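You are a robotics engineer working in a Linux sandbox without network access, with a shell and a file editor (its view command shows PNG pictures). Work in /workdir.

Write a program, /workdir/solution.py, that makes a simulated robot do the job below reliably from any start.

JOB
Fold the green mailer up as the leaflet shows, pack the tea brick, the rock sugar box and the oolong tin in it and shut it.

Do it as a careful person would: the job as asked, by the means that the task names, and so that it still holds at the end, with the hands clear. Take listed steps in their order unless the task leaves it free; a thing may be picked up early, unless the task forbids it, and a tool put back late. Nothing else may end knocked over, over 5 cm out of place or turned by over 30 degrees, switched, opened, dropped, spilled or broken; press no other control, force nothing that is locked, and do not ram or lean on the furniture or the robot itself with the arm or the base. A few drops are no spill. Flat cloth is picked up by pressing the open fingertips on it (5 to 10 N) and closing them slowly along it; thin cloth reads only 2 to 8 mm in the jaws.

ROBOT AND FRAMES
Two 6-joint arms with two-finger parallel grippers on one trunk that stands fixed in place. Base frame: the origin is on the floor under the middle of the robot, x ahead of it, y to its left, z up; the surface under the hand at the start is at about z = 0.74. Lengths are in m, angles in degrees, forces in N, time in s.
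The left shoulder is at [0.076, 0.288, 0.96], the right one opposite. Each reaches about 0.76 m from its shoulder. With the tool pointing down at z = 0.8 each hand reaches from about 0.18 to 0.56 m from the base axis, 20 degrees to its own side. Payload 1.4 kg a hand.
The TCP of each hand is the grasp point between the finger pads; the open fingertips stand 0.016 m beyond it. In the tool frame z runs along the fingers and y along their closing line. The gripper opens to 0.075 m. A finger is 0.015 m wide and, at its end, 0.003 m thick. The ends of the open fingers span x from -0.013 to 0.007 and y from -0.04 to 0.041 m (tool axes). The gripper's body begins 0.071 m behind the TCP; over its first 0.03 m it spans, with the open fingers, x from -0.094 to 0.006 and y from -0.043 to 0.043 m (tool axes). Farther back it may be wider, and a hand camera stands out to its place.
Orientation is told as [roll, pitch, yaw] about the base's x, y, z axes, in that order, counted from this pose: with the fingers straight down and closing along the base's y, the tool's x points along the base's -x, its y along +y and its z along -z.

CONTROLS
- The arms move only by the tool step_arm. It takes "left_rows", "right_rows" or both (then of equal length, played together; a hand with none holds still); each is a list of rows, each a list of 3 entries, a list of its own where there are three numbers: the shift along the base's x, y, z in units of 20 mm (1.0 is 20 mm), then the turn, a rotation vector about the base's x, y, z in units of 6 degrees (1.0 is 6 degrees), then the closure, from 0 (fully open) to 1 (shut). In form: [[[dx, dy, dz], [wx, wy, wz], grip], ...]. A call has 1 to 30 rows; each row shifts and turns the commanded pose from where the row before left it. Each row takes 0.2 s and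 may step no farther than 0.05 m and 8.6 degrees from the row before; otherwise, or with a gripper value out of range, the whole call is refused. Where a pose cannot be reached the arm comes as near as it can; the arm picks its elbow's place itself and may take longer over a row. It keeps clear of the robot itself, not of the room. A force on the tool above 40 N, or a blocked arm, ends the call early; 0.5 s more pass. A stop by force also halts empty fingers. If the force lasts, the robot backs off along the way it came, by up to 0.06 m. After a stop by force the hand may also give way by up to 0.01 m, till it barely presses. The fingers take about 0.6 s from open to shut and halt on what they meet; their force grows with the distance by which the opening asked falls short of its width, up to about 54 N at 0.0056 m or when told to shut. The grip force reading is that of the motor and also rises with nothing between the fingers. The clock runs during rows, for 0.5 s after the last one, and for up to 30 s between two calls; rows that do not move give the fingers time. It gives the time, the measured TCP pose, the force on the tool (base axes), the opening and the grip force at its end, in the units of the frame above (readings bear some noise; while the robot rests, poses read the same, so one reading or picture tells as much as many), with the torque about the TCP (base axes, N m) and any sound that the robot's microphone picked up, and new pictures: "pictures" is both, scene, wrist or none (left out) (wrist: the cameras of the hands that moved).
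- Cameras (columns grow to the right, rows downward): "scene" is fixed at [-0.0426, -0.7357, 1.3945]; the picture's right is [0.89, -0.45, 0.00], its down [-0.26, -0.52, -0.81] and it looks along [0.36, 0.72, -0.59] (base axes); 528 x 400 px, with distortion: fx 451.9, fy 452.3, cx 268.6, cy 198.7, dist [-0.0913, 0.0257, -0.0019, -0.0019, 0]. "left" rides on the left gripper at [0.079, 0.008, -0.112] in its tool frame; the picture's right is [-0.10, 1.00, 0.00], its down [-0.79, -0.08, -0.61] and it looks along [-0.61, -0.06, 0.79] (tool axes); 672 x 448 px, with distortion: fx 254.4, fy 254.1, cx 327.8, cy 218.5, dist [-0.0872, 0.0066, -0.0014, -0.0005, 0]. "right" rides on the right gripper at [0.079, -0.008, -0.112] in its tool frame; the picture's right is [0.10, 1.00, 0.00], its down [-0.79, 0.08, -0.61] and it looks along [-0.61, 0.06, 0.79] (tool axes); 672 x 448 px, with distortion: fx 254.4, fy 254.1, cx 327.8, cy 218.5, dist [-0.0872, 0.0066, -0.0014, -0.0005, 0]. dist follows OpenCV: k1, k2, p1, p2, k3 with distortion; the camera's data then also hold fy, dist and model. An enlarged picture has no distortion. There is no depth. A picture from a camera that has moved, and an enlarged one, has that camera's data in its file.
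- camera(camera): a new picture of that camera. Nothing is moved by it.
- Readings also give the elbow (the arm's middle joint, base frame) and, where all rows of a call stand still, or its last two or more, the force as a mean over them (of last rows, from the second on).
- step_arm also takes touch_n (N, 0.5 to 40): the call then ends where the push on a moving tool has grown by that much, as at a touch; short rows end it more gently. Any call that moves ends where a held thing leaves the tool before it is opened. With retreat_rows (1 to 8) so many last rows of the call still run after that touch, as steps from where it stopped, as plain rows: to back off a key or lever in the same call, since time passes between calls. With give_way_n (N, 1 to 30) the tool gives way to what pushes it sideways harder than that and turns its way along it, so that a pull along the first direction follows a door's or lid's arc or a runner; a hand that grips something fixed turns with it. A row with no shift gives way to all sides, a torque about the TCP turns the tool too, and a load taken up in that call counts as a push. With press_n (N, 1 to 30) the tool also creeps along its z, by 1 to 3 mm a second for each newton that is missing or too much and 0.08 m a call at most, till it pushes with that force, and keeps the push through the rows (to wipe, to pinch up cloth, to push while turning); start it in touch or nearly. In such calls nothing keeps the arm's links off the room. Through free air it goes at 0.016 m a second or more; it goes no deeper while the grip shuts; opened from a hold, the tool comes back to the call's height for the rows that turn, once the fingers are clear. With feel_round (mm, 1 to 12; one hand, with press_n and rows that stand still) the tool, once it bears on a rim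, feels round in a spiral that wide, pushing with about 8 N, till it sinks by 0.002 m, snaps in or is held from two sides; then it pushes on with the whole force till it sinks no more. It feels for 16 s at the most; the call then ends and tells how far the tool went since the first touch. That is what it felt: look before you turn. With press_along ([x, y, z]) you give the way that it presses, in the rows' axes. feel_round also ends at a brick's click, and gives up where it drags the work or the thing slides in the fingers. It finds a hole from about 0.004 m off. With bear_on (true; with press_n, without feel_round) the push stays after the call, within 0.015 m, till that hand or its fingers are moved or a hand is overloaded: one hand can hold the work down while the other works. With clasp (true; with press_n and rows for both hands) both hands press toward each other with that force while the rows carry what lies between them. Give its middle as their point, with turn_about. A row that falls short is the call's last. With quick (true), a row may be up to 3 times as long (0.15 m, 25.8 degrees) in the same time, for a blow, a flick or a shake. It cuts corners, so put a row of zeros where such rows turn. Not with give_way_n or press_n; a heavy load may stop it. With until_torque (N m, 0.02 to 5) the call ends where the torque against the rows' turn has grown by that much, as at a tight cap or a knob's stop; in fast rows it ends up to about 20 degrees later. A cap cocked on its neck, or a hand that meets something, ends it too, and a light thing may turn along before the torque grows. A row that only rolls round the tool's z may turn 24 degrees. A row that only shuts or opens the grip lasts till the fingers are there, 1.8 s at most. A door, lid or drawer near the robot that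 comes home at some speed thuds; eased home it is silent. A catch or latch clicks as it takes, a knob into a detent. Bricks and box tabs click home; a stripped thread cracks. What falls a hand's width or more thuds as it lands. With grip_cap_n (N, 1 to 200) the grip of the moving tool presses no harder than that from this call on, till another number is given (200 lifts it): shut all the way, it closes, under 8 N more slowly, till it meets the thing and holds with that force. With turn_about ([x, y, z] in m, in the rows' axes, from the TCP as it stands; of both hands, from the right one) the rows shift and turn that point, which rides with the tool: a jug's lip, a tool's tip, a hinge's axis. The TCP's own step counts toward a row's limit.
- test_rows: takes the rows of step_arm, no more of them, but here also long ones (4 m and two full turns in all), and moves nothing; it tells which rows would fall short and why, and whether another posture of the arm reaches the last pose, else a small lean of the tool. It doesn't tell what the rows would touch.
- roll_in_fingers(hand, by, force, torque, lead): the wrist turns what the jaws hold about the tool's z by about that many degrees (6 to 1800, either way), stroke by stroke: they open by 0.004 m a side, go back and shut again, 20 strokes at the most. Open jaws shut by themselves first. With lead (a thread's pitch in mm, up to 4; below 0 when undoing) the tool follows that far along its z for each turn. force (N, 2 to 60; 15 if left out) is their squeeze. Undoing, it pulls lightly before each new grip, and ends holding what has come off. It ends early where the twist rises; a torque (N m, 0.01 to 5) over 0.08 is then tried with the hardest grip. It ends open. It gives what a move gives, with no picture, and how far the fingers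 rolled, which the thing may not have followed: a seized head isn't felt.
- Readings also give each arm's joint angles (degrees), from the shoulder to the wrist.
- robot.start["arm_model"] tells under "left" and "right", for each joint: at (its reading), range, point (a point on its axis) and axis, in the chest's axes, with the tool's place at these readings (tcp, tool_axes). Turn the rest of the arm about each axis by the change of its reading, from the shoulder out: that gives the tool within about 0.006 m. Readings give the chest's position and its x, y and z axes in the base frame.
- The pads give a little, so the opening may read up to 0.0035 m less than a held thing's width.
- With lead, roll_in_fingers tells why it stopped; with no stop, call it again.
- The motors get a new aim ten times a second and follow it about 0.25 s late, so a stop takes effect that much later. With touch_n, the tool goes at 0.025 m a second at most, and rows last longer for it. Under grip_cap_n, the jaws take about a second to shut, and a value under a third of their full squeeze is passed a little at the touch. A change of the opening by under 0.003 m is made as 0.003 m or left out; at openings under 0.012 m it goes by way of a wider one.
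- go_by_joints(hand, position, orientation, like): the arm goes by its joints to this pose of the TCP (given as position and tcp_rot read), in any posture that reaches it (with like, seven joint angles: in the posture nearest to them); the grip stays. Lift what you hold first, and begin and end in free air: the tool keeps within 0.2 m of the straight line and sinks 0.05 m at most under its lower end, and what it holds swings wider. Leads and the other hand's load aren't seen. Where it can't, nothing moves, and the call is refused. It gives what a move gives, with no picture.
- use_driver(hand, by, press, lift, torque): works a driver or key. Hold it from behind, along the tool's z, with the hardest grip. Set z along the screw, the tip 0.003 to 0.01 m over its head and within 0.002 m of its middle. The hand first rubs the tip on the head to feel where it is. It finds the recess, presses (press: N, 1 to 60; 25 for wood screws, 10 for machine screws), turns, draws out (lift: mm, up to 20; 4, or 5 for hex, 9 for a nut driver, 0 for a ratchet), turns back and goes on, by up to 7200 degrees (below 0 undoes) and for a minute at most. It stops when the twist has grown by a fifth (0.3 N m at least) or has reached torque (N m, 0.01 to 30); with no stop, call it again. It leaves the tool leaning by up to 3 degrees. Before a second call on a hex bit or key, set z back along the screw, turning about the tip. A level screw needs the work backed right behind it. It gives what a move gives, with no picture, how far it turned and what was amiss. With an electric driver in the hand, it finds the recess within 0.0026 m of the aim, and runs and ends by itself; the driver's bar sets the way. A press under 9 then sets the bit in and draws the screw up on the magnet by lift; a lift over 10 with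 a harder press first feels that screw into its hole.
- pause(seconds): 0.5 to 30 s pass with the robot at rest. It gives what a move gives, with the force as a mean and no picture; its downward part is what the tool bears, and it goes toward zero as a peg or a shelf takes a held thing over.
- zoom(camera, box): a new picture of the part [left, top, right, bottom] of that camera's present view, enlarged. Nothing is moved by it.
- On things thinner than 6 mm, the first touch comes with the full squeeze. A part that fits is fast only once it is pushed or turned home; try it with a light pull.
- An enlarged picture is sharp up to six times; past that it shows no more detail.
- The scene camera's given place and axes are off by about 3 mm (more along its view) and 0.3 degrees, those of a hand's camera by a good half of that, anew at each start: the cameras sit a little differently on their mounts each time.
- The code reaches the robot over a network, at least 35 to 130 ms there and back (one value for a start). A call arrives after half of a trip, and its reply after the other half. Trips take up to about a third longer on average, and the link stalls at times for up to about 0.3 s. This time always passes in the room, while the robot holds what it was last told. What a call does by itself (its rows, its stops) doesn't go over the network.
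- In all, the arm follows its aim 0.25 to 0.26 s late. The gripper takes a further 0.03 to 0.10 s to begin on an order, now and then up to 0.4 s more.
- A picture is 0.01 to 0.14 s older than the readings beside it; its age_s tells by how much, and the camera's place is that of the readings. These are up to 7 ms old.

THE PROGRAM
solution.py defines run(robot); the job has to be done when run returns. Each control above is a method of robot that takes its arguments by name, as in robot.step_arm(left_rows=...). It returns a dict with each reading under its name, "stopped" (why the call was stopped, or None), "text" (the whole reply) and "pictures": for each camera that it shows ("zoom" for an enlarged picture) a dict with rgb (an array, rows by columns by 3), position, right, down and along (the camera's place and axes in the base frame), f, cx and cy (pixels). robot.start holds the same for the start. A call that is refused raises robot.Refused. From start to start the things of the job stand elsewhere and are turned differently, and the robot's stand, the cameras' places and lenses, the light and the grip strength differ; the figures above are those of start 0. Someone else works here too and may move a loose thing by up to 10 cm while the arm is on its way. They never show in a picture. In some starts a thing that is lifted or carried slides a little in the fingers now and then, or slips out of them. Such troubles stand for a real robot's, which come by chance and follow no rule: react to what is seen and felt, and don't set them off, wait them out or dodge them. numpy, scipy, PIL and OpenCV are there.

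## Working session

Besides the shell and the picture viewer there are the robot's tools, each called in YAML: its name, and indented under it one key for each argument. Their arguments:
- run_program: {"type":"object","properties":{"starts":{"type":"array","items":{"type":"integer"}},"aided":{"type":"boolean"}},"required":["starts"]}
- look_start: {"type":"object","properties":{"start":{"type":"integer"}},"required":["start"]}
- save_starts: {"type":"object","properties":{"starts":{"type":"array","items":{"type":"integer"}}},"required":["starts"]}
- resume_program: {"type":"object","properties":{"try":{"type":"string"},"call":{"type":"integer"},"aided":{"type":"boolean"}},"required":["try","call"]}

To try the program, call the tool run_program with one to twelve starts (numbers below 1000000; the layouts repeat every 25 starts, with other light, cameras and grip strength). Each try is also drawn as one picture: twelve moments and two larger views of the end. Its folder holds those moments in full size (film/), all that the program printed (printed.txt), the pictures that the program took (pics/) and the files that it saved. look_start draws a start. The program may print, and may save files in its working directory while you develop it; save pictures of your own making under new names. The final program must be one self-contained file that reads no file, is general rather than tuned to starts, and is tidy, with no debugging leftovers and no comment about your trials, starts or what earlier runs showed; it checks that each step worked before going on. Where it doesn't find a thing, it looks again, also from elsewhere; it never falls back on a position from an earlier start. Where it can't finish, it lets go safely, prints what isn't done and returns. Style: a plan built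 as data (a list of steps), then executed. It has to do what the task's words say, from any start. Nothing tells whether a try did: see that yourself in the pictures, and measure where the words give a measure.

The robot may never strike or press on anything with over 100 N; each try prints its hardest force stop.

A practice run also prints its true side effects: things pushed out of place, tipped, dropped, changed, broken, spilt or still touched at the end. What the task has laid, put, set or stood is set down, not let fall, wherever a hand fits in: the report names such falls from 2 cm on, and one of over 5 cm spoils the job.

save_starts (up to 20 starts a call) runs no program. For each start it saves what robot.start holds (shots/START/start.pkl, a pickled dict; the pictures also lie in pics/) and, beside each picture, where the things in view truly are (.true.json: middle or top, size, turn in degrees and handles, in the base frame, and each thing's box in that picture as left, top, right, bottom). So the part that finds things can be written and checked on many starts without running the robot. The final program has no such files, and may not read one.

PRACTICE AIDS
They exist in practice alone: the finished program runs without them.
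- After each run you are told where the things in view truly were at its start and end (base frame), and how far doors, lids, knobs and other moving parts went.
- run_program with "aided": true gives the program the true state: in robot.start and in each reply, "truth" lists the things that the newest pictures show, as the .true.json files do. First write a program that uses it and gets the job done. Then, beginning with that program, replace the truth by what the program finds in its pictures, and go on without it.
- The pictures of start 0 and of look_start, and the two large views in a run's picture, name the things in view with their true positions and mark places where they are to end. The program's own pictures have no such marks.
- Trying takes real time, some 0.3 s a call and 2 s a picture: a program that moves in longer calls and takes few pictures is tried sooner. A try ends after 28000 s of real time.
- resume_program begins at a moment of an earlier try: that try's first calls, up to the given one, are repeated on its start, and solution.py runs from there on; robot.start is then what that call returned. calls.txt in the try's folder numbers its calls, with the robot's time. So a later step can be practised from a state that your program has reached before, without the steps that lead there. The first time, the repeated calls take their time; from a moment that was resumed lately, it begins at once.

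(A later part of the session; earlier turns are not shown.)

```bash
cd /workdir && cat src/a_geom.py src/b_rig.py
```

```text
"""Fold the green mailer, pack the tea brick, the rock sugar box and the oolong tin, and shut it.

Lengths are in mm, angles in degrees, forces in N. A pose is a 4 x 4 matrix in the base frame.
"""
import copy
from collections import namedtuple
from itertools import product

import cv2
import numpy as np
from scipy import ndimage
from scipy.optimize import least_squares
from scipy.spatial import ConvexHull, cKDTree

TABLE = 740.0
HANDS = ("left", "right")
SIDE = {"left": 1, "right": -1}


class Trouble(Exception):
    """A step did not come out as it should."""


# ---------------------------------------------------------------- geometry

DOWN = np.diag([-1.0, 1.0, -1.0])


def turn(vector):
    return cv2.Rodrigues(np.radians(np.asarray(vector, float)))[0]


def turn_of(R):
    skew = np.array([R[2, 1] - R[1, 2], R[0, 2] - R[2, 0], R[1, 0] - R[0, 1]]) / 2
    sine, cosine = np.linalg.norm(skew), (np.trace(R) - 1) / 2
    if cosine < -0.99:
        return np.degrees(cv2.Rodrigues(np.ascontiguousarray(R))[0].ravel())
    return np.degrees(skew * np.arctan2(sine, cosine) / max(sine, 1e-12))


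def rx(angle):
    return turn([angle, 0, 0])


def ry(angle):
    return turn([0, angle, 0])


def rz(angle):
    return turn([0, 0, angle])


def sin(angle):
    return np.sin(np.radians(angle))


def cos(angle):
    return np.cos(np.radians(angle))


def heading(vector):
    return np.degrees(np.arctan2(vector[1], vector[0]))


def wrap(angle, period=360):
    return (angle + period / 2) % period - period / 2


def pose(position=(0, 0, 0), R=np.eye(3)):
    T = np.eye(4)
    T[:3, :3], T[:3, 3] = R, position
    return T


def inverse(T):
    return pose(-T[:3, :3].T @ T[:3, 3], T[:3, :3].T)


def apply(T, points):
    return np.asarray(points, float) @ T[:3, :3].T + T[:3, 3]


def about(point, R):
    """The motion that turns by R round the point."""
    return pose(point - R @ point, R)


def blend(A, B, share):
    R = turn(share * turn_of(B[:3, :3] @ A[:3, :3].T)) @ A[:3, :3]
    return pose(A[:3, 3] + share * (B[:3, 3] - A[:3, 3]), R)


def gap(A, B):
    """Distance and angle between two poses."""
    return np.linalg.norm(A[:3, 3] - B[:3, 3]), np.linalg.norm(turn_of(A[:3, :3] @ B[:3, :3].T))


def span(start, end, step):
    return np.linspace(start, end, int(np.ceil(abs(end - start) / step)) + 1)


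# ---------------------------------------------------------------- arm kinematics

JOINT_LOW = np.array([-148, -88, 2, -88, 2, -118.0])
JOINT_HIGH = np.array([173, 118, 175, 88, 178, 118.0])
JOINT_SPRING = np.array([80, 80, 80, 10, 10, 10.0])      # N m per radian
JOINT_STICK = np.array([0.08, 0.33, 0.25, 0.2, 0.15, 0.12])  # lag that friction leaves
TIP = pose([-1, 0, 16])                                   # between the fingertips, from the TCP
FULL_OPEN = 75.0


def links(hand, q):
    """Frames of the six joints and of the TCP."""
    s = SIDE[hand]
    frames = [pose([60, 300 * s, 960], rz(-s * q[0]))]
    for step in (pose([20, 0, 0], ry(q[1])), pose([0, 0, 264], ry(q[2] - 90)),
                 pose([245, 0, 60], ry(q[3] - 90)), pose([0, 0, -74], rx(s * (q[4] - 90))),
                 pose(R=rz(s * q[5])), pose([-44, 0, -166.3], DOWN)):
        frames.append(frames[-1] @ step)
    return frames


def joints_for(hand, tcp):
    """Joint angles for a TCP pose, and the room they leave to the limits (below 0: out of reach)."""
    s = SIDE[hand]
    wrist = apply(tcp, [-44, 0, -166.3]) - [60, 300 * s, 960]
    swing = heading(wrist)
    M = rz(-swing) @ tcp[:3, :3] @ DOWN
    pitch = heading([M[2, 2], M[0, 2]])
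    out = np.hypot(wrist[0], wrist[1]) - 20 + 74 * sin(pitch)
    up = wrist[2] + 74 * cos(pitch)
    upper, fore, reach = 264, np.hypot(245, 60), np.hypot(out, up)
    bend = np.degrees(np.arccos(np.clip((reach ** 2 - upper ** 2 - fore ** 2) / (2 * upper * fore), -1, 1)))
    shoulder = heading([up, out]) - heading([upper + fore * cos(bend), fore * sin(bend)])
    elbow = bend + heading([245, 60])
    q = np.array([-s * swing, shoulder, elbow, pitch + 180 - shoulder - elbow,
                  90 - s * np.degrees(np.arcsin(np.clip(M[1, 2], -1, 1))), s * heading([M[1, 1], M[1, 0]])])
    return q, min((q - JOINT_LOW).min(), (JOINT_HIGH - q).min(), (upper + fore - reach) / 2)


def deflection(hand, q, point, force):
    """How far beyond q the joints must aim for the tool to push with this force at this point."""
    s, frames = SIDE[hand], links(hand, q)
    axes = np.array([F[:3, k] * sign for F, k, sign in zip(frames, (2, 1, 1, 1, 0, 2), (-s, 1, 1, 1, s, s))])
    arms = (point - np.array([F[:3, 3] for F in frames[:6]])) / 1000
    return np.degrees(np.cross(axes, arms) @ force / JOINT_SPRING)


# ---------------------------------------------------------------- the grippers' shape, from between the fingertips

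def slab(*sections):
    """Corners of a convex part, from its cross-sections (z, least x, most x, least y, most y)."""
    return np.array([(x, y, z) for z, x0, x1, y0, y1 in sections for x in (x0, x1) for y in (y0, y1)], float)


def filled(corners):
    points = [a + share * (b - a) for a in corners for b in corners for share in np.linspace(0, 0.5, 5)]
    _, first = np.unique(np.round(np.array(points) / 16), axis=0, return_index=True)
    return np.vstack([corners, np.array(points)[first]])


FINGER = [slab((0, -6, 6, 0, 2.5), (-26, -27, 6, 0, 7), (-53, -49, 7, 0, 15)),
          slab((-53, -49, 7, 0, 15), (-73, -95, 8, 0, 22), (-86, -95, 8, 0, 24))]
PALM = [slab((-86, -99, 9, -43, 43), (-109, -99, 9, -43, 43)), slab((-109, -72, -12, -30, 30), (-215, -72, -12, -30, 30)),
        slab((-120, -12, 105, -22, 22), (-155, -12, 105, -22, 22))]
WRIST = slab((-29, 0, 86, -29, 29), (29, 0, 86, -29, 29))     # the fifth joint's motor, in that joint's frame
FINGER_POINTS, PALM_POINTS, WRIST_POINTS = (np.vstack([filled(part) for part in parts]) for parts in (FINGER, PALM, [WRIST]))
FACES = [np.unique(ConvexHull(part).equations.round(6), axis=0) for part in FINGER + PALM + [WRIST]]
CAMERA_PLACE, CAMERA_TILT = np.array([80, 0, -128]), 17
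CUBE = slab((-1, -1, 1, -1, 1), (1, -1, 1, -1, 1))


def jaws(finger, opening):
    return [(finger + [0, opening / 2, 0]) * [1, s, 1] for s in (1, -1)]


OPEN_GRIPPER = np.vstack(jaws(FINGER_POINTS, FULL_OPEN) + [PALM_POINTS])
BODY = ((168, 855), (112, 1075))     # front and top of the beam that bears the arms, and of the shoulders on it


def tool(roll=0, pitch=0, yaw=0):
    """The tool's axes, turned by yaw about the upright, then leant by pitch about y and by roll about x."""
    return rx(roll) @ ry(pitch) @ rz(yaw) @ DOWN


def looking_at(target, axes, distance):
    """The fingertip pose from which the hand's camera has the target in the free part of its picture."""
    sight = np.array([-sin(CAMERA_TILT), 0, cos(CAMERA_TILT)])
    return pose(target - axes @ (CAMERA_PLACE + distance * sight), axes)


# ---------------------------------------------------------------- the arms

OPEN, SHUT = 0.0, 1.0
ROW_LIMIT = (48, 8.3)
# A fingertip pose, the force to exert, the closure, and where along the closing line the force acts.
Way = namedtuple("Way", "tip push grip touch", defaults=((0, 0, 0), None, 0))


def closure(opening):
    return float(np.clip(1 - opening / FULL_OPEN, OPEN, SHUT))


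def landing(tip, force):
    """Ways that touch down gently at this pose before they press with the force."""
    return [tip] + 2 * [Way(tip, (0, 0, -2))] + [Way(tip, (0, 0, -force))]


class Hand:
    """One arm. Its poses are the true ones of the point between the fingertips."""

    def __init__(self, name, reply):
        self.name, self.side = name, SIDE[name]
        self.offset, self.mount = np.zeros(6), np.eye(4)
        self.read(reply)
        self.eye = inverse(self.reading) @ camera_pose(reply["pictures"][name])
        self.restart(self.reading, closure(self.opening))

    def read(self, reply):
        roll, pitch, yaw = reply[self.name + "_tcp_rot"]
        self.reading = pose(1000 * np.array(reply[self.name + "_position"]), rz(yaw) @ ry(pitch) @ rx(roll) @ DOWN)
        self.q = joints_for(self.name, self.reading)[0]
        self.opening = 1000 * reply[self.name + "_gripper_width"]

    def restart(self, command, grip):
        """Go on from where the arm stands."""
        self.command, self.way = command, Way(self.tip, np.zeros(3), grip)
        self.goal, self.lean, self.trim = self.q + self.offset, np.zeros(6), np.zeros(3)

    @property
    def aim(self):
        return self.way.tip

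    @property
    def tip(self):
        return self.tip_at(self.q + self.offset)

    def tip_at(self, q):
        return links(self.name, q)[-1] @ TIP

    def joints(self, tip):
        return joints_for(self.name, tip @ inverse(TIP))[0]

    def room(self, tip):
        """How far the arm is from its limits, and its gripper and wrist from the robot's body, at this pose."""
        q, room = joints_for(self.name, tip @ inverse(TIP))
        if room < 0:
            return room
        frames = links(self.name, q - self.offset)
        x, _, z = np.vstack([apply(frames[-1] @ TIP, OPEN_GRIPPER)] + [F[:3, 3] - 48 for F in frames[3:5]]).T
        return min(room, *(np.maximum(x - front, z - top).min() / 2 for front, top in BODY))

    def reaches(self, tips):
        """Whether none of these poses is out of reach, or farther out than the present one."""
        return min(map(self.room, tips)) >= min(0, self.room(self.aim) - 1)

    def points(self, tip, opening=None):
        """Points all over the gripper."""
        opening = self.opening if opening is None else opening
        return np.vstack([apply(tip, np.vstack(jaws(FINGER_POINTS, opening) + [PALM_POINTS])), apply(self.wrist(tip), WRIST_POINTS)])

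    def wrist(self, tip):
        return links(self.name, self.joints(tip))[4]

    def margin(self, tip, opening, points):
        """How far the nearest of these points is outside the gripper and the wrist, at least."""
        palm, wrist = apply(inverse(tip), points), apply(inverse(self.wrist(tip)), points)
        jaw = np.c_[palm[:, 0], abs(palm[:, 1]) - opening / 2, palm[:, 2]]
        return min((local @ faces[:, :3].T + faces[:, 3]).max(1).min(initial=99)
                   for local, faces in zip([jaw, jaw, palm, palm, palm, wrist], FACES))

    def parts(self):
        """Corners of the convex parts of the gripper, and of the arm behind it."""
        frames = links(self.name, self.q + self.offset)
        gripper = [jaw for part in FINGER for jaw in jaws(part, self.opening)] + PALM
        arm = [np.vstack([apply(F, CUBE * 42) for F in frames[k:k + 2]]) for k in (1, 2, 3)]
        return [apply(self.tip, part) for part in gripper] + arm + [apply(frames[4], WRIST)]

    def command_for(self, way):
        """The pose to ask for. It lies beyond the way by what friction and the push take from the soft joints."""
        q = self.joints(pose(self.trim) @ way.tip)
        self.lean = np.clip(self.lean + (q - self.goal) / 0.1, -1, 1)
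        self.goal, self.way = q, way
        bent = deflection(self.name, q, apply(way.tip, [0, way.touch, 0]), way.push)
        return links(self.name, q - self.offset + self.lean * JOINT_STICK + bent)[-1]

    def complete(self, ways):
        """The ways with every push and grip filled in, after the present one."""
        out = [self.way]
        for way in ways if isinstance(ways, list) else [ways]:
            way = way if isinstance(way, Way) else Way(way)
            out.append(way._replace(push=np.array(way.push, float), grip=out[-1].grip if way.grip is None else way.grip))
        return out


class Rig:
    """Both arms and the cameras."""

    def __init__(self, robot):
        self.robot = robot
        self.left, self.right = self.hands = [Hand(name, robot.start) for name in HANDS]
        self.obstacles = np.zeros((0, 3))
        self.clicks = 0

    def other(self, hand):
        return self.right if hand is self.left else self.left

    def note(self, reply):
        for hand in self.hands:
            hand.read(reply)
        self.clicks += str(reply.get("heard")).count("click")

    def move(self, paths, pace=30, rest=0, may_stop=False, **options):
        """Take the hands through their ways in step, pace mm a row. Gives the reason if the robot stopped."""
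        paths = {hand: hand.complete(ways) for hand, ways in paths.items()}
        count = max(map(len, paths.values()))
        paths = {hand: ways + ways[-1:] * (count - len(ways)) for hand, ways in paths.items()}
        steps = []
        for k in range(1, count):
            legs = {hand: ways[k - 1:k + 1] for hand, ways in paths.items()}
            rows = max(max(np.divide(gap(a.tip, b.tip), (pace, 5.5))) + np.linalg.norm(b.push - a.push) / 5
                       for a, b in legs.values())
            for share in np.linspace(0, 1, max(1, int(np.ceil(rows - 0.15))) + 1)[1:]:
                steps.append({hand: Way(blend(a.tip, b.tip, share), a.push + share * (b.push - a.push), b.grip,
                                        b.touch or a.touch) for hand, (a, b) in legs.items()})
        steps += steps[-1:] * rest
        if not all(hand.reaches(step[hand].tip for step in steps) for hand in paths):
            raise Trouble("a pose is out of reach")
        rows, last = [], {hand: hand.command for hand in paths}
        for step in steps:
            commands = {hand: hand.command_for(way) for hand, way in step.items()}
            parts = int(max(max(np.divide(gap(last[hand], commands[hand]), ROW_LIMIT)) for hand in paths)) + 1
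            rows += [{hand: (blend(last[hand], commands[hand], (k + 1) / parts), step[hand].grip) for hand in paths}
                     for k in range(parts)]
            last = commands
        for first in range(0, len(rows), 30):
            stop = self.send(rows[first:first + 30], options)
            if stop and not may_stop:
                raise Trouble(f"the arm stopped: {stop}")
            if stop:
                return stop
        return None

    def send(self, rows, options):
        """Play rows of commanded poses and closures. Gives the reason if they didn't run to their end."""
        steps = {}
        for hand in rows[0]:
            poses = [hand.command] + [row[hand][0] for row in rows]
            steps[hand.name + "_rows"] = [[((b - a)[:3, 3] / 20).tolist(), (turn_of(b[:3, :3] @ a[:3, :3].T) / 6).tolist(),
                                           float(row[hand][1])] for a, b, row in zip(poses, poses[1:], rows)]
        try:
            reply = self.robot.step_arm(pictures="none", **steps, **options)
        except self.robot.Refused as refusal:
            for hand in rows[0]:
                hand.restart(hand.command, closure(hand.opening))
            return str(refusal)
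        self.note(reply)
        stop = reply["stopped"] or next((str(value) for key, value in reply.items() if "reach" in key), None)
        for hand, (command, grip) in rows[-1].items():
            hand.command = command
            if stop:
                hand.restart(hand.reading, grip)
        return stop

    def refresh(self, hand):
        """The hand, with readings that are up to date."""
        self.note(self.robot.pause(seconds=0.5))
        return hand

    def settle(self, *hands, within=0.9):
        """In free air: take up what the soft joints leave, till the fingertips are at their aim."""
        for _ in range(3):
            off = [hand for hand in hands if gap(hand.tip, hand.aim)[0] > within]
            if not off:
                return
            for hand in off:
                hand.trim = np.clip(hand.trim + 0.8 * (hand.aim - hand.tip)[:3, 3], -6, 6)
            self.move({hand: hand.aim for hand in off}, rest=1)

    def set_grip(self, hand, grip, cap=200):
        rows = int(np.ceil(abs(grip - hand.way.grip) * (3 if cap == 200 else 5)))
        return self.move({hand: hand.way._replace(grip=grip)}, rest=rows, may_stop=True, grip_cap_n=cap)

    def travel(self, hand, goal, grip=None, load=np.zeros((0, 3))):
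        """Go through free air: up, across and down, no higher than it takes to keep clear of everything."""
        if hand.room(goal) < 0:
            raise Trouble("a pose is out of reach")
        other = self.other(hand)
        things = cKDTree(np.vstack([self.obstacles, other.points(other.tip)]))
        opening = max(hand.opening, 0 if grip is None else FULL_OPEN * (1 - grip))

        def clearance(tip):
            points = np.vstack([hand.points(tip, opening), apply(tip, load)])
            apart = np.linalg.norm(apply(tip, [-43, 0, -140]) - apply(other.aim, [-43, 0, -140])) - 125
            return min(things.query(points, distance_upper_bound=60)[0].min(), points[:, 2].min() - TABLE, apart)

        def raised(tip, level):
            choices = [pose([*tip[:2, 3], level], ry(pitch) @ tip[:3, :3]) for pitch in (0, -15, -30, -45)]
            return tip if tip[2, 3] >= level else next((high for high in choices if hand.room(high) > 5), choices[0])

        needed = np.array([clearance(hand.aim) - 4, 28, clearance(goal) - 4]).clip(max=28)
        routes = []
        for level in TABLE + np.array([0, 50, 90, 140, 200, 260, 310]):
            a, b = raised(hand.aim, level), raised(goal, level)
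            qa, qb = hand.joints(a), hand.joints(b)
            across = [hand.tip_at(qa + s * (qb - qa)) for s in span(0, 1, 4 / (abs(qb - qa).max() + 4))]
            legs = [[blend(p, q, s) for s in span(0, 1, 25 / (gap(p, q)[0] + 25))] for p, q in ((hand.aim, a), (b, goal))]
            if not hand.reaches(across + legs[0] + legs[1]):
                continue
            shares = np.linspace(0, 1, len(across))
            wanted = np.minimum(28, np.minimum(needed[0] + 120 * shares, needed[2] + 120 * shares[::-1]))
            spare = min(min(clearance(tip) - need for tip, need in zip(across, wanted)),
                        *(clearance(tip) - need for leg, need in zip(legs, needed[::2]) for tip in leg))
            routes.append((min(spare, 0), -level, [a, a] + across[1:] + [b, goal]))
            if spare >= 0:
                break
        if not routes or max(routes)[0] < -14:
            raise Trouble(f"the {hand.name} hand has no free way")
        route = max(routes)[2]
        self.move({hand: [route[0]] + [Way(tip, grip=grip) for tip in route[1:]]}, pace=36, rest=1,
                  **({} if grip is None else {"grip_cap_n": 200}))

    def view(self, hand=None, doubt=(1.5, 0.3)):
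        """A picture from this hand's camera, or from the scene camera, with the arms in it masked."""
        camera = hand.name if hand else "scene"
        picture = self.robot.camera(camera=camera)["pictures"][camera]
        where = camera_pose(picture)
        if hand:
            hand.q = joints_for(hand.name, where @ inverse(hand.eye))[0]
            where = hand.tip @ inverse(TIP) @ hand.eye @ hand.mount
        view = View(picture, where, doubt if hand else (4, 0.3))
        for arm in self.hands:
            view.hide(arm.parts()[:5] if arm is hand else arm.parts())
        return view
```

```bash
cd /workdir && cat src/c_box.py src/d_look.py src/d_things.py
```

```text
# ---------------------------------------------------------------- the mailer
# Its frame: origin under the middle of the base, x to the right side wall, y to the lid.

CARD = 2.7
HALF_LENGTH, HALF_WIDTH, HEIGHT = 98.0, 58.8, 58.4
Panel = namedtuple("Panel", "name parent hinge axis outline")


def cut_panels():
    """The panels of the flat blank. In an outline, the edge that leaves a corner (x, y, 0) is a crease."""
    def both_halves(half):
        mirrored = [(-x, y) + tuple(before[2:]) for (x, y, *_), before in zip(half[::-1], half[-2::-1] + [(0, 0, 0)])]
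        return half + mirrored

    panels = [
        Panel("base", None, (0, 0), (0, 0), [(98, -59, 0), (98, 58.6, 0), (-98, 58.6, 0), (-98, -59, 0)]),
        Panel("front", "base", (0, -59), (-1, 0),
              both_halves([(0, -107), (7, -109.5), (10.5, -117.6), (95, -117.6, 0), (96, -59, 0)])),
        Panel("back", "base", (0, 58.6), (1, 0), [(96, 58.6, 0), (96, 116.6, 0), (-96, 116.6, 0), (-96, 58.6, 0)]),
        Panel("lid", "back", (0, 116.6), (1, 0), [(88, 116.6, 0), (88, 231.6, 0), (-88, 231.6, 0), (-88, 116.6, 0)]),
        Panel("flap", "lid", (0, 231.6), (1, 0),
              both_halves([(83.3, 231.6), (83.3, 262), (80, 273), (72, 281.5), (60.5, 284.3), (0, 284.3)])),
    ]
    right_side = [
        Panel("front ear", "front", (96, 0), (0, -1),
              [(96, -116), (125.5, -114), (150.6, -99.5), (150.6, -66), (147, -63), (96, -62.5, 0)]),
        Panel("back ear", "back", (96, 0), (0, -1),
              [(96, 62.5), (147, 63), (150.8, 66), (150.8, 99), (126.5, 113), (96, 115, 0)]),
        Panel("wall", "base", (98, 0), (0, -1), [(98, -60.5), (156.6, -60.5, 0), (156.6, 60.5), (98, 60.5, 0)]),
        Panel("top", "wall", (156.6, 0), (0, -1), [(156.6, -57), (163, -56.6, 0), (163, 56.6), (156.6, 57, 0)]),
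        Panel("inner", "top", (163, 0), (0, -1),
              [(163, -56.6), (220.7, -53.3), (220.7, -42), (224.3, -40), (224.3, -23), (220.7, -21), (220.7, 21),
               (224.3, 23), (224.3, 40), (220.7, 42), (220.7, 53.3), (163, 56.6, 0)]),
        Panel("wing", "lid", (88, 0), (0, -1),
              [(88, 118), (93.8, 120.3), (105.5, 126), (113, 131.7), (127, 149), (137.3, 168.3), (137.3, 208.3),
               (88, 225.7, 0)]),
    ]
    shared = {p.name for p in panels}
    for side, s in (("right", 1), ("left", -1)):
        for p in right_side:
            panels.append(Panel(f"{side} {p.name}", p.parent if p.parent in shared else f"{side} {p.parent}",
                                (s * p.hinge[0], 0), (0, -s), [(s * c[0],) + c[1:] for c in p.outline]))
    return panels


PANELS = cut_panels()
INDEX = {p.name: i for i, p in enumerate(PANELS)}
MAP_CORNER = np.array([-240, -130])


def chart_panels():
    """A 1 mm map of the blank (panel number + 1), points along all edges, and which crease moves which panel."""
    chart = np.zeros((430, 480), np.uint8)
    moves = np.zeros((len(PANELS), len(PANELS)))
    edges = []
    for i, p in enumerate(PANELS):
        corners = np.array([c[:2] for c in p.outline], float)
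        cv2.fillPoly(chart, [np.round((corners - MAP_CORNER) * 8).astype(np.int32)], i + 1, shift=3)
        if p.parent:
            moves[i] = moves[INDEX[p.parent]]
            moves[i, i] = 1
        winding = np.sign(cv2.contourArea(corners.astype(np.float32), True))
        for corner, a, b in zip(p.outline, corners, np.roll(corners, -1, 0)):
            length = np.linalg.norm(b - a)
            for d in np.arange(3, length - 2, 4) if length > 9 else ():
                along = (b - a) / length
                edges.append([i, len(corner) == 2, *(a + d * along), winding * along[1], -winding * along[0]])
    return chart, moves, np.array(edges)


CHART, MOVES, EDGES = chart_panels()
EDGE_PANEL, EDGE_IS_CUT = EDGES[:, 0].astype(int), EDGES[:, 1] > 0


def panel_at(points):
    """The number of the panel at these points of the flat blank, -1 beside it."""
    cell = np.round(np.clip(points[..., :2] - MAP_CORNER, 0, [479, 429])).astype(int)
    return CHART[cell[..., 1], cell[..., 0]].astype(int) - 1


class Mailer:
    """Where the mailer lies and how far each crease is folded."""

    def __init__(self, where):
        self.pose = where
        self.angles = np.zeros(len(PANELS))
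        self.locked = set()

    def __getitem__(self, name):
        return self.angles[INDEX[name]]

    def __setitem__(self, name, angle):
        self.angles[INDEX[name]] = angle

    def folded(self, angles):
        """A copy with these creases at other angles."""
        other = copy.deepcopy(self)
        for name, angle in angles.items():
            other[name] = angle
        return other

    def lock(self, names):
        """These creases are held square from now on."""
        self.locked |= set(names)
        for name in names:
            self[name] = 90

    def frame(self, name):
        return self.frames()[INDEX[name]]

    @property
    def yaw(self):
        return heading(self.pose[:, 0])

    def level(self):
        """Its frame with the base flat on the table."""
        return pose([*self.pose[:2, 3], TABLE], rz(self.yaw))

    def frames(self):
        """For each panel, the motion from the flat blank to the base frame."""
        out = [self.pose]
        for p, angle in zip(PANELS[1:], self.angles[1:]):
            out.append(out[INDEX[p.parent]] @ about(np.array([*p.hinge, CARD / 2]), turn(angle * np.array([*p.axis, 0]))))
        return np.array(out)

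    def cloud(self):
        """Points spread over all of the card."""
        grid = np.mgrid[-224:225:8, -116:285:8].reshape(2, -1).T
        flat = np.vstack([grid[panel_at(grid) >= 0], EDGES[:, 2:4]])
        frames = self.frames()[np.r_[panel_at(flat[:-len(EDGES)]), EDGE_PANEL]]
        return np.einsum("nij,nj->ni", frames[:, :3, :2], flat) + frames[:, :3, 2] * CARD / 2 + frames[:, :3, 3]


# ---------------------------------------------------------------- pictures

def camera_pose(picture):
    U, _, V = np.linalg.svd(np.array([picture["right"], picture["down"], picture["along"]]).T)
    return pose(np.array(picture["position"]) * 1000, U @ V)


class View:
    """A picture with the place of its camera."""

    def __init__(self, picture, where, doubt):
        self.picture, self.pose, self.doubt = picture, where, doubt
        self.rgb = cv2.GaussianBlur(picture["rgb"].astype(np.float32), (0, 0), 0.7)
        red, green, blue = np.moveaxis(self.rgb, 2, 0)
        self.green = (green - 0.7 * red - 0.3 * blue) / (self.rgb.mean(2) + 12)
        self.blind = np.zeros(red.shape, np.float32)

    def pixels(self, points):
        c, local = self.picture, apply(inverse(self.pose), points)
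        depth = np.maximum(local[..., 2], 1.0)
        x, y = local[..., 0] / depth, local[..., 1] / depth
        if c.get("dist") is not None:
            k1, k2, p1, p2, _ = c["dist"]
            r = np.minimum(x * x + y * y, 3.5)
            k = 1 + k1 * r + k2 * r * r
            x, y = x * k + 2 * p1 * x * y + p2 * (r + 2 * x * x), y * k + p1 * (r + 2 * y * y) + 2 * p2 * x * y
        return np.stack([c["f"] * x + c["cx"], c.get("fy", c["f"]) * y + c["cy"]], -1)

    def undistorted(self, pixels):
        """Where these pixels would lie, from the picture's centre, without the lens's distortion."""
        c = self.picture
        lens = np.array([[c["f"], 0, c["cx"]], [0, c.get("fy", c["f"]), c["cy"]], [0, 0, 1]])
        dist = None if c.get("dist") is None else np.array(c["dist"], float)
        return c["f"] * cv2.undistortPoints(pixels[:, None].astype(float), lens, dist)[:, 0]

    def hide(self, parts):
        """Mask what these convex parts cover."""
        for corners in parts:
            points = (corners[:, None] + np.linspace(0, 0.5, 3)[:, None, None, None] * (corners - corners[:, None])).reshape(-1, 3)
            points = points[apply(inverse(self.pose), points)[:, 2] > 25]
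            if len(points):
                outline = cv2.convexHull(np.round(self.pixels(points)).clip(-3000, 3000).astype(np.int32))
                cv2.fillConvexPoly(self.blind, outline, 1)
                cv2.polylines(self.blind, [outline], True, 1, 7)

    def read(self, layer, pixels):
        """The layer's values at a 2-D array of pixels; NaN where the camera can't see."""
        grid = pixels.astype(np.float32)
        values = cv2.remap(layer, grid, None, cv2.INTER_LINEAR)
        values[cv2.remap(self.blind, grid, None, cv2.INTER_LINEAR, borderValue=1) > 0] = np.nan
        return values


def nearest_card(frames, eye, points):
    """How far along each sight line (1 is at the point) the first card lies; inf where there is none."""
    R, origin = frames[:, :3, :3], frames[:, :3, 3]
    start = np.einsum("pji,pj->pi", R, eye - origin)[:, None]
    ray = (points - eye) @ R
    share = (CARD / 2 - start[..., 2]) / np.where(abs(ray[..., 2]) < 1e-6, 1e-6, ray[..., 2])
    hit = (panel_at(start + share[..., None] * ray) == np.arange(len(frames))[:, None]) & (share > 0)
    return np.where(hit, share, np.inf).min(0)


def green_borders(mailer, view):
    """Where green should end in the view: at the outline, and at cut edges that show their brown inside."""
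    frames, eye = mailer.frames(), view.pose[:3, 3]
    R, origin = frames[EDGE_PANEL, :3, :3], frames[EDGE_PANEL, :3, 3]
    middle = np.einsum("nij,nj->ni", R[..., :2], EDGES[:, 2:4]) + R[..., 2] * CARD / 2 + origin
    outward = np.einsum("nij,nj->ni", R[..., :2], EDGES[:, 4:6])
    sight = eye - middle
    distance = np.linalg.norm(sight, axis=1)
    face = R[..., 2] * np.sign((sight * R[..., 2]).sum(1))[:, None]
    points = middle + face * CARD / 2
    across = np.cross(np.cross(face, outward), sight)
    across *= (np.sign((across * outward).sum(1)) / (np.linalg.norm(across, axis=1) + 1e-9))[:, None]
    pixel = distance / view.picture["f"]
    brown = EDGE_IS_CUT & (-(across * face).sum(1) * CARD > 1.2 * pixel)
    beyond = nearest_card(frames, eye, points + across * (CARD + 2 * pixel)[:, None])
    within = nearest_card(frames, eye, points - outward * 1.5)
    wide = (across * outward).sum(1) > 0.12
    shown = wide & (within > 1 - 2 / distance) & (np.isinf(beyond) | brown & (beyond > 1 + 1.5 / distance))
    shown &= apply(inverse(view.pose), points)[:, 2] > 40
    points, across = points[shown], across[shown]
    at = view.pixels(points)
    along = view.pixels(points + np.cross(face, outward)[shown]) - at
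    normal = along[:, ::-1] * [1, -1] / (np.linalg.norm(along, axis=1)[:, None] + 1e-9)
    normal *= np.sign(((view.pixels(points + across) - at) * normal).sum(1))[:, None]
    return points, EDGE_PANEL[shown], at, normal


def border_offsets(view, at, normal, reach):
    """For each expected border: how many pixels further out green really ends, and whether that is found or seen."""
    steps = np.arange(-reach - 3, reach + 3.1, 0.5)
    profile = view.read(view.green, at[:, None] + steps[:, None] * normal[:, None])
    drop = np.nan_to_num(-ndimage.gaussian_filter1d(profile, 1.6, axis=1, order=1))
    weighed = np.minimum(drop, 0.04 + 0.2 * drop) * (1 - 0.5 * (steps / (reach + 3)) ** 2)
    k, i = 6 + weighed[:, 6:-6].argmax(1), np.arange(len(at))
    before, peak, after = drop[i, k - 1], drop[i, k], drop[i, k + 1]
    offset = steps[k] + np.clip(0.25 * (before - after) / np.minimum(before - 2 * peak + after, -1e-6), -0.5, 0.5)
    found = (peak > 0.015) & (profile[i, k - 4] > GREEN) & (abs(steps[k]) < reach)
    return offset, found, ~np.isnan(profile[:, len(steps) // 2])


GREEN = 0.17
Fit = namedtuple("Fit", "mailer views spread support misfit")


def fit_mailer(guess, views, pose_doubt, angle_doubt, reaches, play=1):
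    """Move the model, and the cameras within play times their doubt, till its borders lie on those in the pictures."""
    mailer, views, count = copy.deepcopy(guess), [copy.copy(v) for v in views], len(PANELS)
    doubt = np.concatenate([pose_doubt, angle_doubt] + [play * np.repeat(v.doubt, 3) for v in views]) + 1e-4
    moved = np.zeros(len(doubt))
    for reach in reaches:
        frames = mailer.frames()
        axes = np.array([F[:3, :2] @ p.axis for F, p in zip(frames, PANELS)])
        pivots = np.array([apply(F, [*p.hinge, CARD / 2]) for F, p in zip(frames, PANELS)])
        rows, errors, cells, seen = [np.zeros((0, len(doubt)))], [np.zeros(0)], [np.zeros(0)], 0
        for k, view in enumerate(views):
            points, panel, at, normal = green_borders(mailer, view)
            if not len(points):
                continue
            offset, found, visible = border_offsets(view, at, normal, reach)
            cell = np.round(at / 2.5) @ [1, 1e3] + 1e6 * k
            seen += len(np.unique(cell[visible]))
            cells.append(cell[found])
            points, panel, at, normal = points[found], panel[found], at[found], normal[found]
            slope = np.stack([((view.pixels(points + d) - at) * normal).sum(1) for d in np.eye(3)], 1)
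            J = np.zeros((len(points), len(doubt)))
            J[:, :3], J[:, 3:6] = slope, np.radians(np.cross(points - mailer.pose[:3, 3], slope))
            J[:, 6:6 + count] = np.radians(np.einsum("npi,ni->np", np.cross(axes, points[:, None] - pivots), slope)) * MOVES[panel]
            first = 6 + count + 6 * k
            J[:, first:first + 6] = -np.hstack([slope, np.radians(np.cross(points - view.pose[:3, 3], slope))])
            rows.append(J)
            errors.append(offset[found])
        J, error, step = np.vstack(rows), np.concatenate(errors), np.zeros(len(doubt))
        for scale in np.geomspace(reach / 2, max(reach / 8, 0.6), 6):
            weight = 1 / (1 + ((error - J @ step) / scale) ** 2) / (2 * scale) ** 2
            normal_matrix = J.T @ (J * weight[:, None]) + np.diag(doubt ** -2)
            step = np.linalg.solve(normal_matrix, J.T @ (weight * error) - moved / doubt ** 2)
        moved += step
        mailer.pose = pose(mailer.pose[:3, 3] + step[:3], turn(step[3:6]) @ mailer.pose[:3, :3])
        mailer.angles += step[6:6 + count]
        for view, d in zip(views, step[6 + count:].reshape(-1, 6)):
            view.pose = pose(view.pose[:3, 3] + d[:3], turn(d[3:]) @ view.pose[:3, :3])
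    support = len(np.unique(np.concatenate(cells)[abs(error - J @ step) < 1.2]))
    return Fit(mailer, views, np.linalg.inv(normal_matrix), support, 1 - support / max(seen, 1))


# ---------------------------------------------------------------- finding the mailer, and the arms' own errors

WIDE, NEAR, FINE = (40, 25, 14, 8, 4, 3), (16, 10, 6, 4, 3), (7, 4, 3)
ON_TABLE = np.array([1, 1, 0, 0, 0, 0.5])
STIFF = np.zeros(len(PANELS))
Sighting = namedtuple("Sighting", "hand q camera seen weight")


def search_mailer(mailer, views, reach, turn_reach, angle_doubt=STIFF):
    """Try the places on the table where much of the model falls on green, and give the best fit."""
    own = inverse(mailer.level())
    shape = apply(own, mailer.cloud())[::17]
    places = np.array([(x, y, 0) for x in span(-reach, reach, 18) for y in span(-reach, reach, 18)]) + mailer.level()[:3, 3]
    yaws = mailer.yaw + span(-turn_reach, turn_reach, 9)
    scores = np.zeros((len(yaws), len(places)))
    for view in views:
        bright = view.rgb.mean(2) > 0.45 * np.percentile(view.rgb.mean(2), 80)
        layer = cv2.GaussianBlur(np.where(view.green > GREEN, 1, -1.0 * bright).astype(np.float32), (0, 0), 2)
        for k, yaw in enumerate(yaws):
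            scores[k] += np.nansum(view.read(layer, view.pixels(places[:, None] + shape @ rz(yaw).T)), 1)
    fits = []
    for k in np.argsort(-scores.max(1))[:10]:
        guess = copy.deepcopy(mailer)
        guess.pose = pose(places[scores[k].argmax()], rz(yaws[k])) @ own @ mailer.pose
        fits.append(fit_mailer(guess, views, 15 * ON_TABLE, angle_doubt, WIDE))
        if fits[-1].misfit < 0.15:
            break
    return max(fits, key=merit)


def merit(fit):
    return fit.support * (1 - fit.misfit)


def track_mailer(mailer, views, unsure, shift):
    """Fit from the expected state, trying each unsure crease over its range; search if it has been moved."""
    angle_doubt = np.array([0 if p.name in mailer.locked else 1.5 for p in PANELS])
    unsure = {name: limits for name, limits in unsure.items() if name not in mailer.locked}
    mailer = copy.deepcopy(mailer)
    for name, (least, most) in unsure.items():
        mailer[name], angle_doubt[INDEX[name]] = np.clip(mailer[name], least, most), 15
    pose_doubt = shift * ON_TABLE + [0, 0, 0.2, 0.2, 0.2, 0]
    best = fit_mailer(mailer, views, pose_doubt, angle_doubt, WIDE if shift > 8 else NEAR)
    if best.misfit > 0.45:
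        best = max(best, search_mailer(mailer, views, 126, 27, angle_doubt), key=merit)
    for name, (least, most) in unsure.items():
        def worth(fit):
            angle = fit.mailer[name]
            return merit(fit) - abs(angle - mailer[name]) / 7 - 5 * abs(angle - np.clip(angle, least, most))

        alone = np.where(np.arange(len(PANELS)) == INDEX[name], 15, 0)
        choice = max((fit_mailer(best.mailer.folded({name: angle}), best.views, np.zeros(6), alone, NEAR[1:], play=0)
                      for angle in [best.mailer[name], *span(least, most, 11)]), key=worth)
        if abs(choice.mailer[name] - best.mailer[name]) > 2:
            best = fit_mailer(choice.mailer, best.views, pose_doubt / 3, np.minimum(angle_doubt, 3), FINE, play=0.5)
    return best


def sight_blank(rig, hand, blank, doubt):
    """Where the flat blank says that this hand's camera is, or None."""
    view = rig.view(hand, doubt)
    fit = fit_mailer(blank, [view], np.zeros(6), STIFF, WIDE)
    if fit.support < 70 or fit.misfit > 0.4:
        return None
    spread = 4 * fit.spread[-6:, -6:] + np.diag([0.3] * 3 + [0.06] * 3) ** 2
    return Sighting(hand.name, hand.q, hand.eye, inverse(blank.pose) @ fit.views[0].pose,
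                    np.linalg.cholesky(np.linalg.inv(spread)).T @ np.kron(np.eye(2), blank.pose[:3, :3]))


def solve_arms(rounds):
    """Joint offsets and camera mounts of both arms, and the blank's place in each round (its pose, the sightings)."""
    def unpack(x):
        arms = {name: (p[:6], pose(p[6:9], turn(p[9:]))) for name, p in zip(HANDS, x[:24].reshape(2, 12))}
        return arms, [blank @ pose([a, b, 0], rz(c)) for (blank, _), (a, b, c) in zip(rounds, x[24:].reshape(-1, 3))]

    def errors(x):
        arms, blanks = unpack(x)
        out = []
        for blank, (_, sightings) in zip(blanks, rounds):
            for s in sightings:
                offset, mount = arms[s.hand]
                camera = inverse(blank) @ links(s.hand, s.q + offset)[-1] @ s.camera @ mount
                out.append(s.weight @ np.r_[(camera - s.seen)[:3, 3], turn_of(camera[:3, :3] @ s.seen[:3, :3].T)])
        return np.concatenate(out + [x / doubt])

    doubt = np.r_[np.tile(np.repeat([3, 1.2, 0.15], [6, 3, 3]), 2), np.full(3 * len(rounds), 30)]
    rough = least_squares(errors, np.zeros(len(doubt)), x_scale=doubt, max_nfev=4)
    best = least_squares(errors, rough.x, x_scale=doubt, loss="soft_l1", f_scale=2.5, max_nfev=8)
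    return *unpack(best.x), np.sqrt(np.mean(best.fun[:-len(doubt)][-6 * len(rounds[-1][1]):] ** 2))


# ---------------------------------------------------------------- finding the things to pack

# size; by how much red exceeds blue in it; its hue (yellow 0, red 1); the height where that colour begins;
# the turn after which it looks the same
Item = namedtuple("Item", "name size warm hue shown symmetry")
BRICK = Item("tea brick", (70, 45, 18), (0.14, 0.55), (0.3, 0.62), 0, 180)
SUGAR = Item("rock sugar box", (66, 42, 20), (0.33, 3), (0.04, 0.32), 0, 180)
TIN = Item("oolong tin", (53, 53, 21), (0.12, 3), (0.64, 2), 11, 15)
ITEMS = (BRICK, SUGAR, TIN)
Spot = namedtuple("Spot", "place support")


def body(item, bottom=0):
    """Points round the item's top and bottom, from the middle of its foot."""
    length, width, height = item.size
    turns = np.arange(0, 360, 15)
    rim = np.stack([cos(turns), sin(turns)], 1)
    if item.symmetry == 180:
        rim /= abs(rim).max(1)[:, None]
    return np.array([(x * length / 2, y * width / 2, z) for x, y in rim for z in (bottom, height)])


def coloured(item, view):
    """The parts of the picture that have the item's colour, with the bare table taken for white."""
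    grid = np.mgrid[196:640:12, -612:613:12, TABLE:TABLE + 1].reshape(3, -1).T
    table = view.read(view.rgb, view.pixels(grid[None]))[0]
    seen = ~np.isnan(table[:, 0])
    if seen.sum() < 20:
        return np.zeros(view.blind.shape, np.uint8)
    outlying = np.maximum(340 - grid[seen, 0], abs(grid[seen, 1]) - 480).clip(0)
    table = table[seen][outlying <= np.sort(outlying)[:120].max()]
    white = np.median(table[table.min(1) >= np.percentile(table.min(1), 70)], axis=0)
    rgb = view.rgb * white.mean() / (white + 1e-3)
    warm, red = ((rgb[..., 0] - rgb[..., k]) / (rgb.mean(2) + 12) for k in (2, 1))
    mask = (item.warm[0] < warm) & (warm < item.warm[1]) & (item.hue[0] * warm < red) & (red < item.hue[1] * warm)
    size = int(np.clip(3 * view.picture["f"] / (view.pose[2, 3] - TABLE), 1, 4)) * 2 + 1
    mask = cv2.morphologyEx(mask.astype(np.uint8), cv2.MORPH_CLOSE, np.ones((3, 3), np.uint8))
    return cv2.morphologyEx(mask, cv2.MORPH_OPEN, cv2.getStructuringElement(cv2.MORPH_ELLIPSE, (size, size)))


def spot_item(item, view, mailer):
    """Fit the outline of the item, lying flat, to the patches of its colour. Gives the best Spot, or None."""
    spots, corners, eye = [], body(item, item.shown), view.pose[:3, 3]

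    def lying(x):
        floor = TABLE + CARD * is_within(mailer, [x[0], x[1], TABLE])
        return pose([x[0], x[1], floor], rz(x[2]))

    def outline(x):
        local = apply(inverse(view.pose) @ lying(x), corners)
        return cv2.convexHull((view.picture["f"] * local[:, :2] / local[:, 2:].clip(1)).astype(np.float32))[:, 0]

    def beyond(x, points):
        """How far the points lie outside the outline, which blur may swell a little."""
        hull = outline(x).astype(float)
        sides = np.roll(hull, -1, 0) - hull
        normals = sides[:, ::-1] * [1, -1] / (np.linalg.norm(sides, axis=1)[:, None] + 1e-9)
        outside = (points @ normals.T - (hull * normals).sum(1))[:, np.linalg.norm(sides, axis=1) > 0.5].max(1)
        return outside + 0.5 - 2.5 * np.tanh(x[3] - 10)

    for contour in cv2.findContours(coloured(item, view), cv2.RETR_EXTERNAL, cv2.CHAIN_APPROX_NONE)[0]:
        points = view.undistorted(contour[:, 0])
        ray = view.pose[:3, :3] @ [*points.mean(0), view.picture["f"]]
        x, y, _ = eye + ray * (TABLE + 0.7 * item.size[2] - eye[2]) / min(ray[2], -1)
        if len(points) < 24 or not (150 < x < 760 and abs(y) < 700):
            continue
        share = cv2.contourArea(points.astype(np.float32)) / cv2.contourArea(outline([x, y, 0]))
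        points = points[view.read(view.blind, contour.transpose(1, 0, 2))[0] == 0][::2]
        if not 0.35 < share < 1.7 or len(points) < 10:
            continue
        fit = min((least_squares(beyond, [x, y, yaw, 10], args=(points,), loss="cauchy", diff_step=1e-4, max_nfev=15)
                   for yaw in np.arange(100, 100 + item.symmetry, 45)), key=lambda fit: fit.cost)
        hull, matched = outline(fit.x), points[abs(fit.fun) < 1.2 + 0.006 * len(points)]
        if 2 * len(matched) > 0.5 * cv2.arcLength(hull, True) and len(matched) > 0.6 * len(points):
            spots.append(Spot(lying(fit.x), len(matched)))
    return max(spots, key=lambda spot: spot.support, default=None)


def is_within(mailer, points, rim=0):
    """Whether all these points are over the mailer's base, this far from its creases."""
    return bool((abs(apply(inverse(mailer.level()), points)[..., :2]) < np.array([HALF_LENGTH, HALF_WIDTH]) - rim).all())
```

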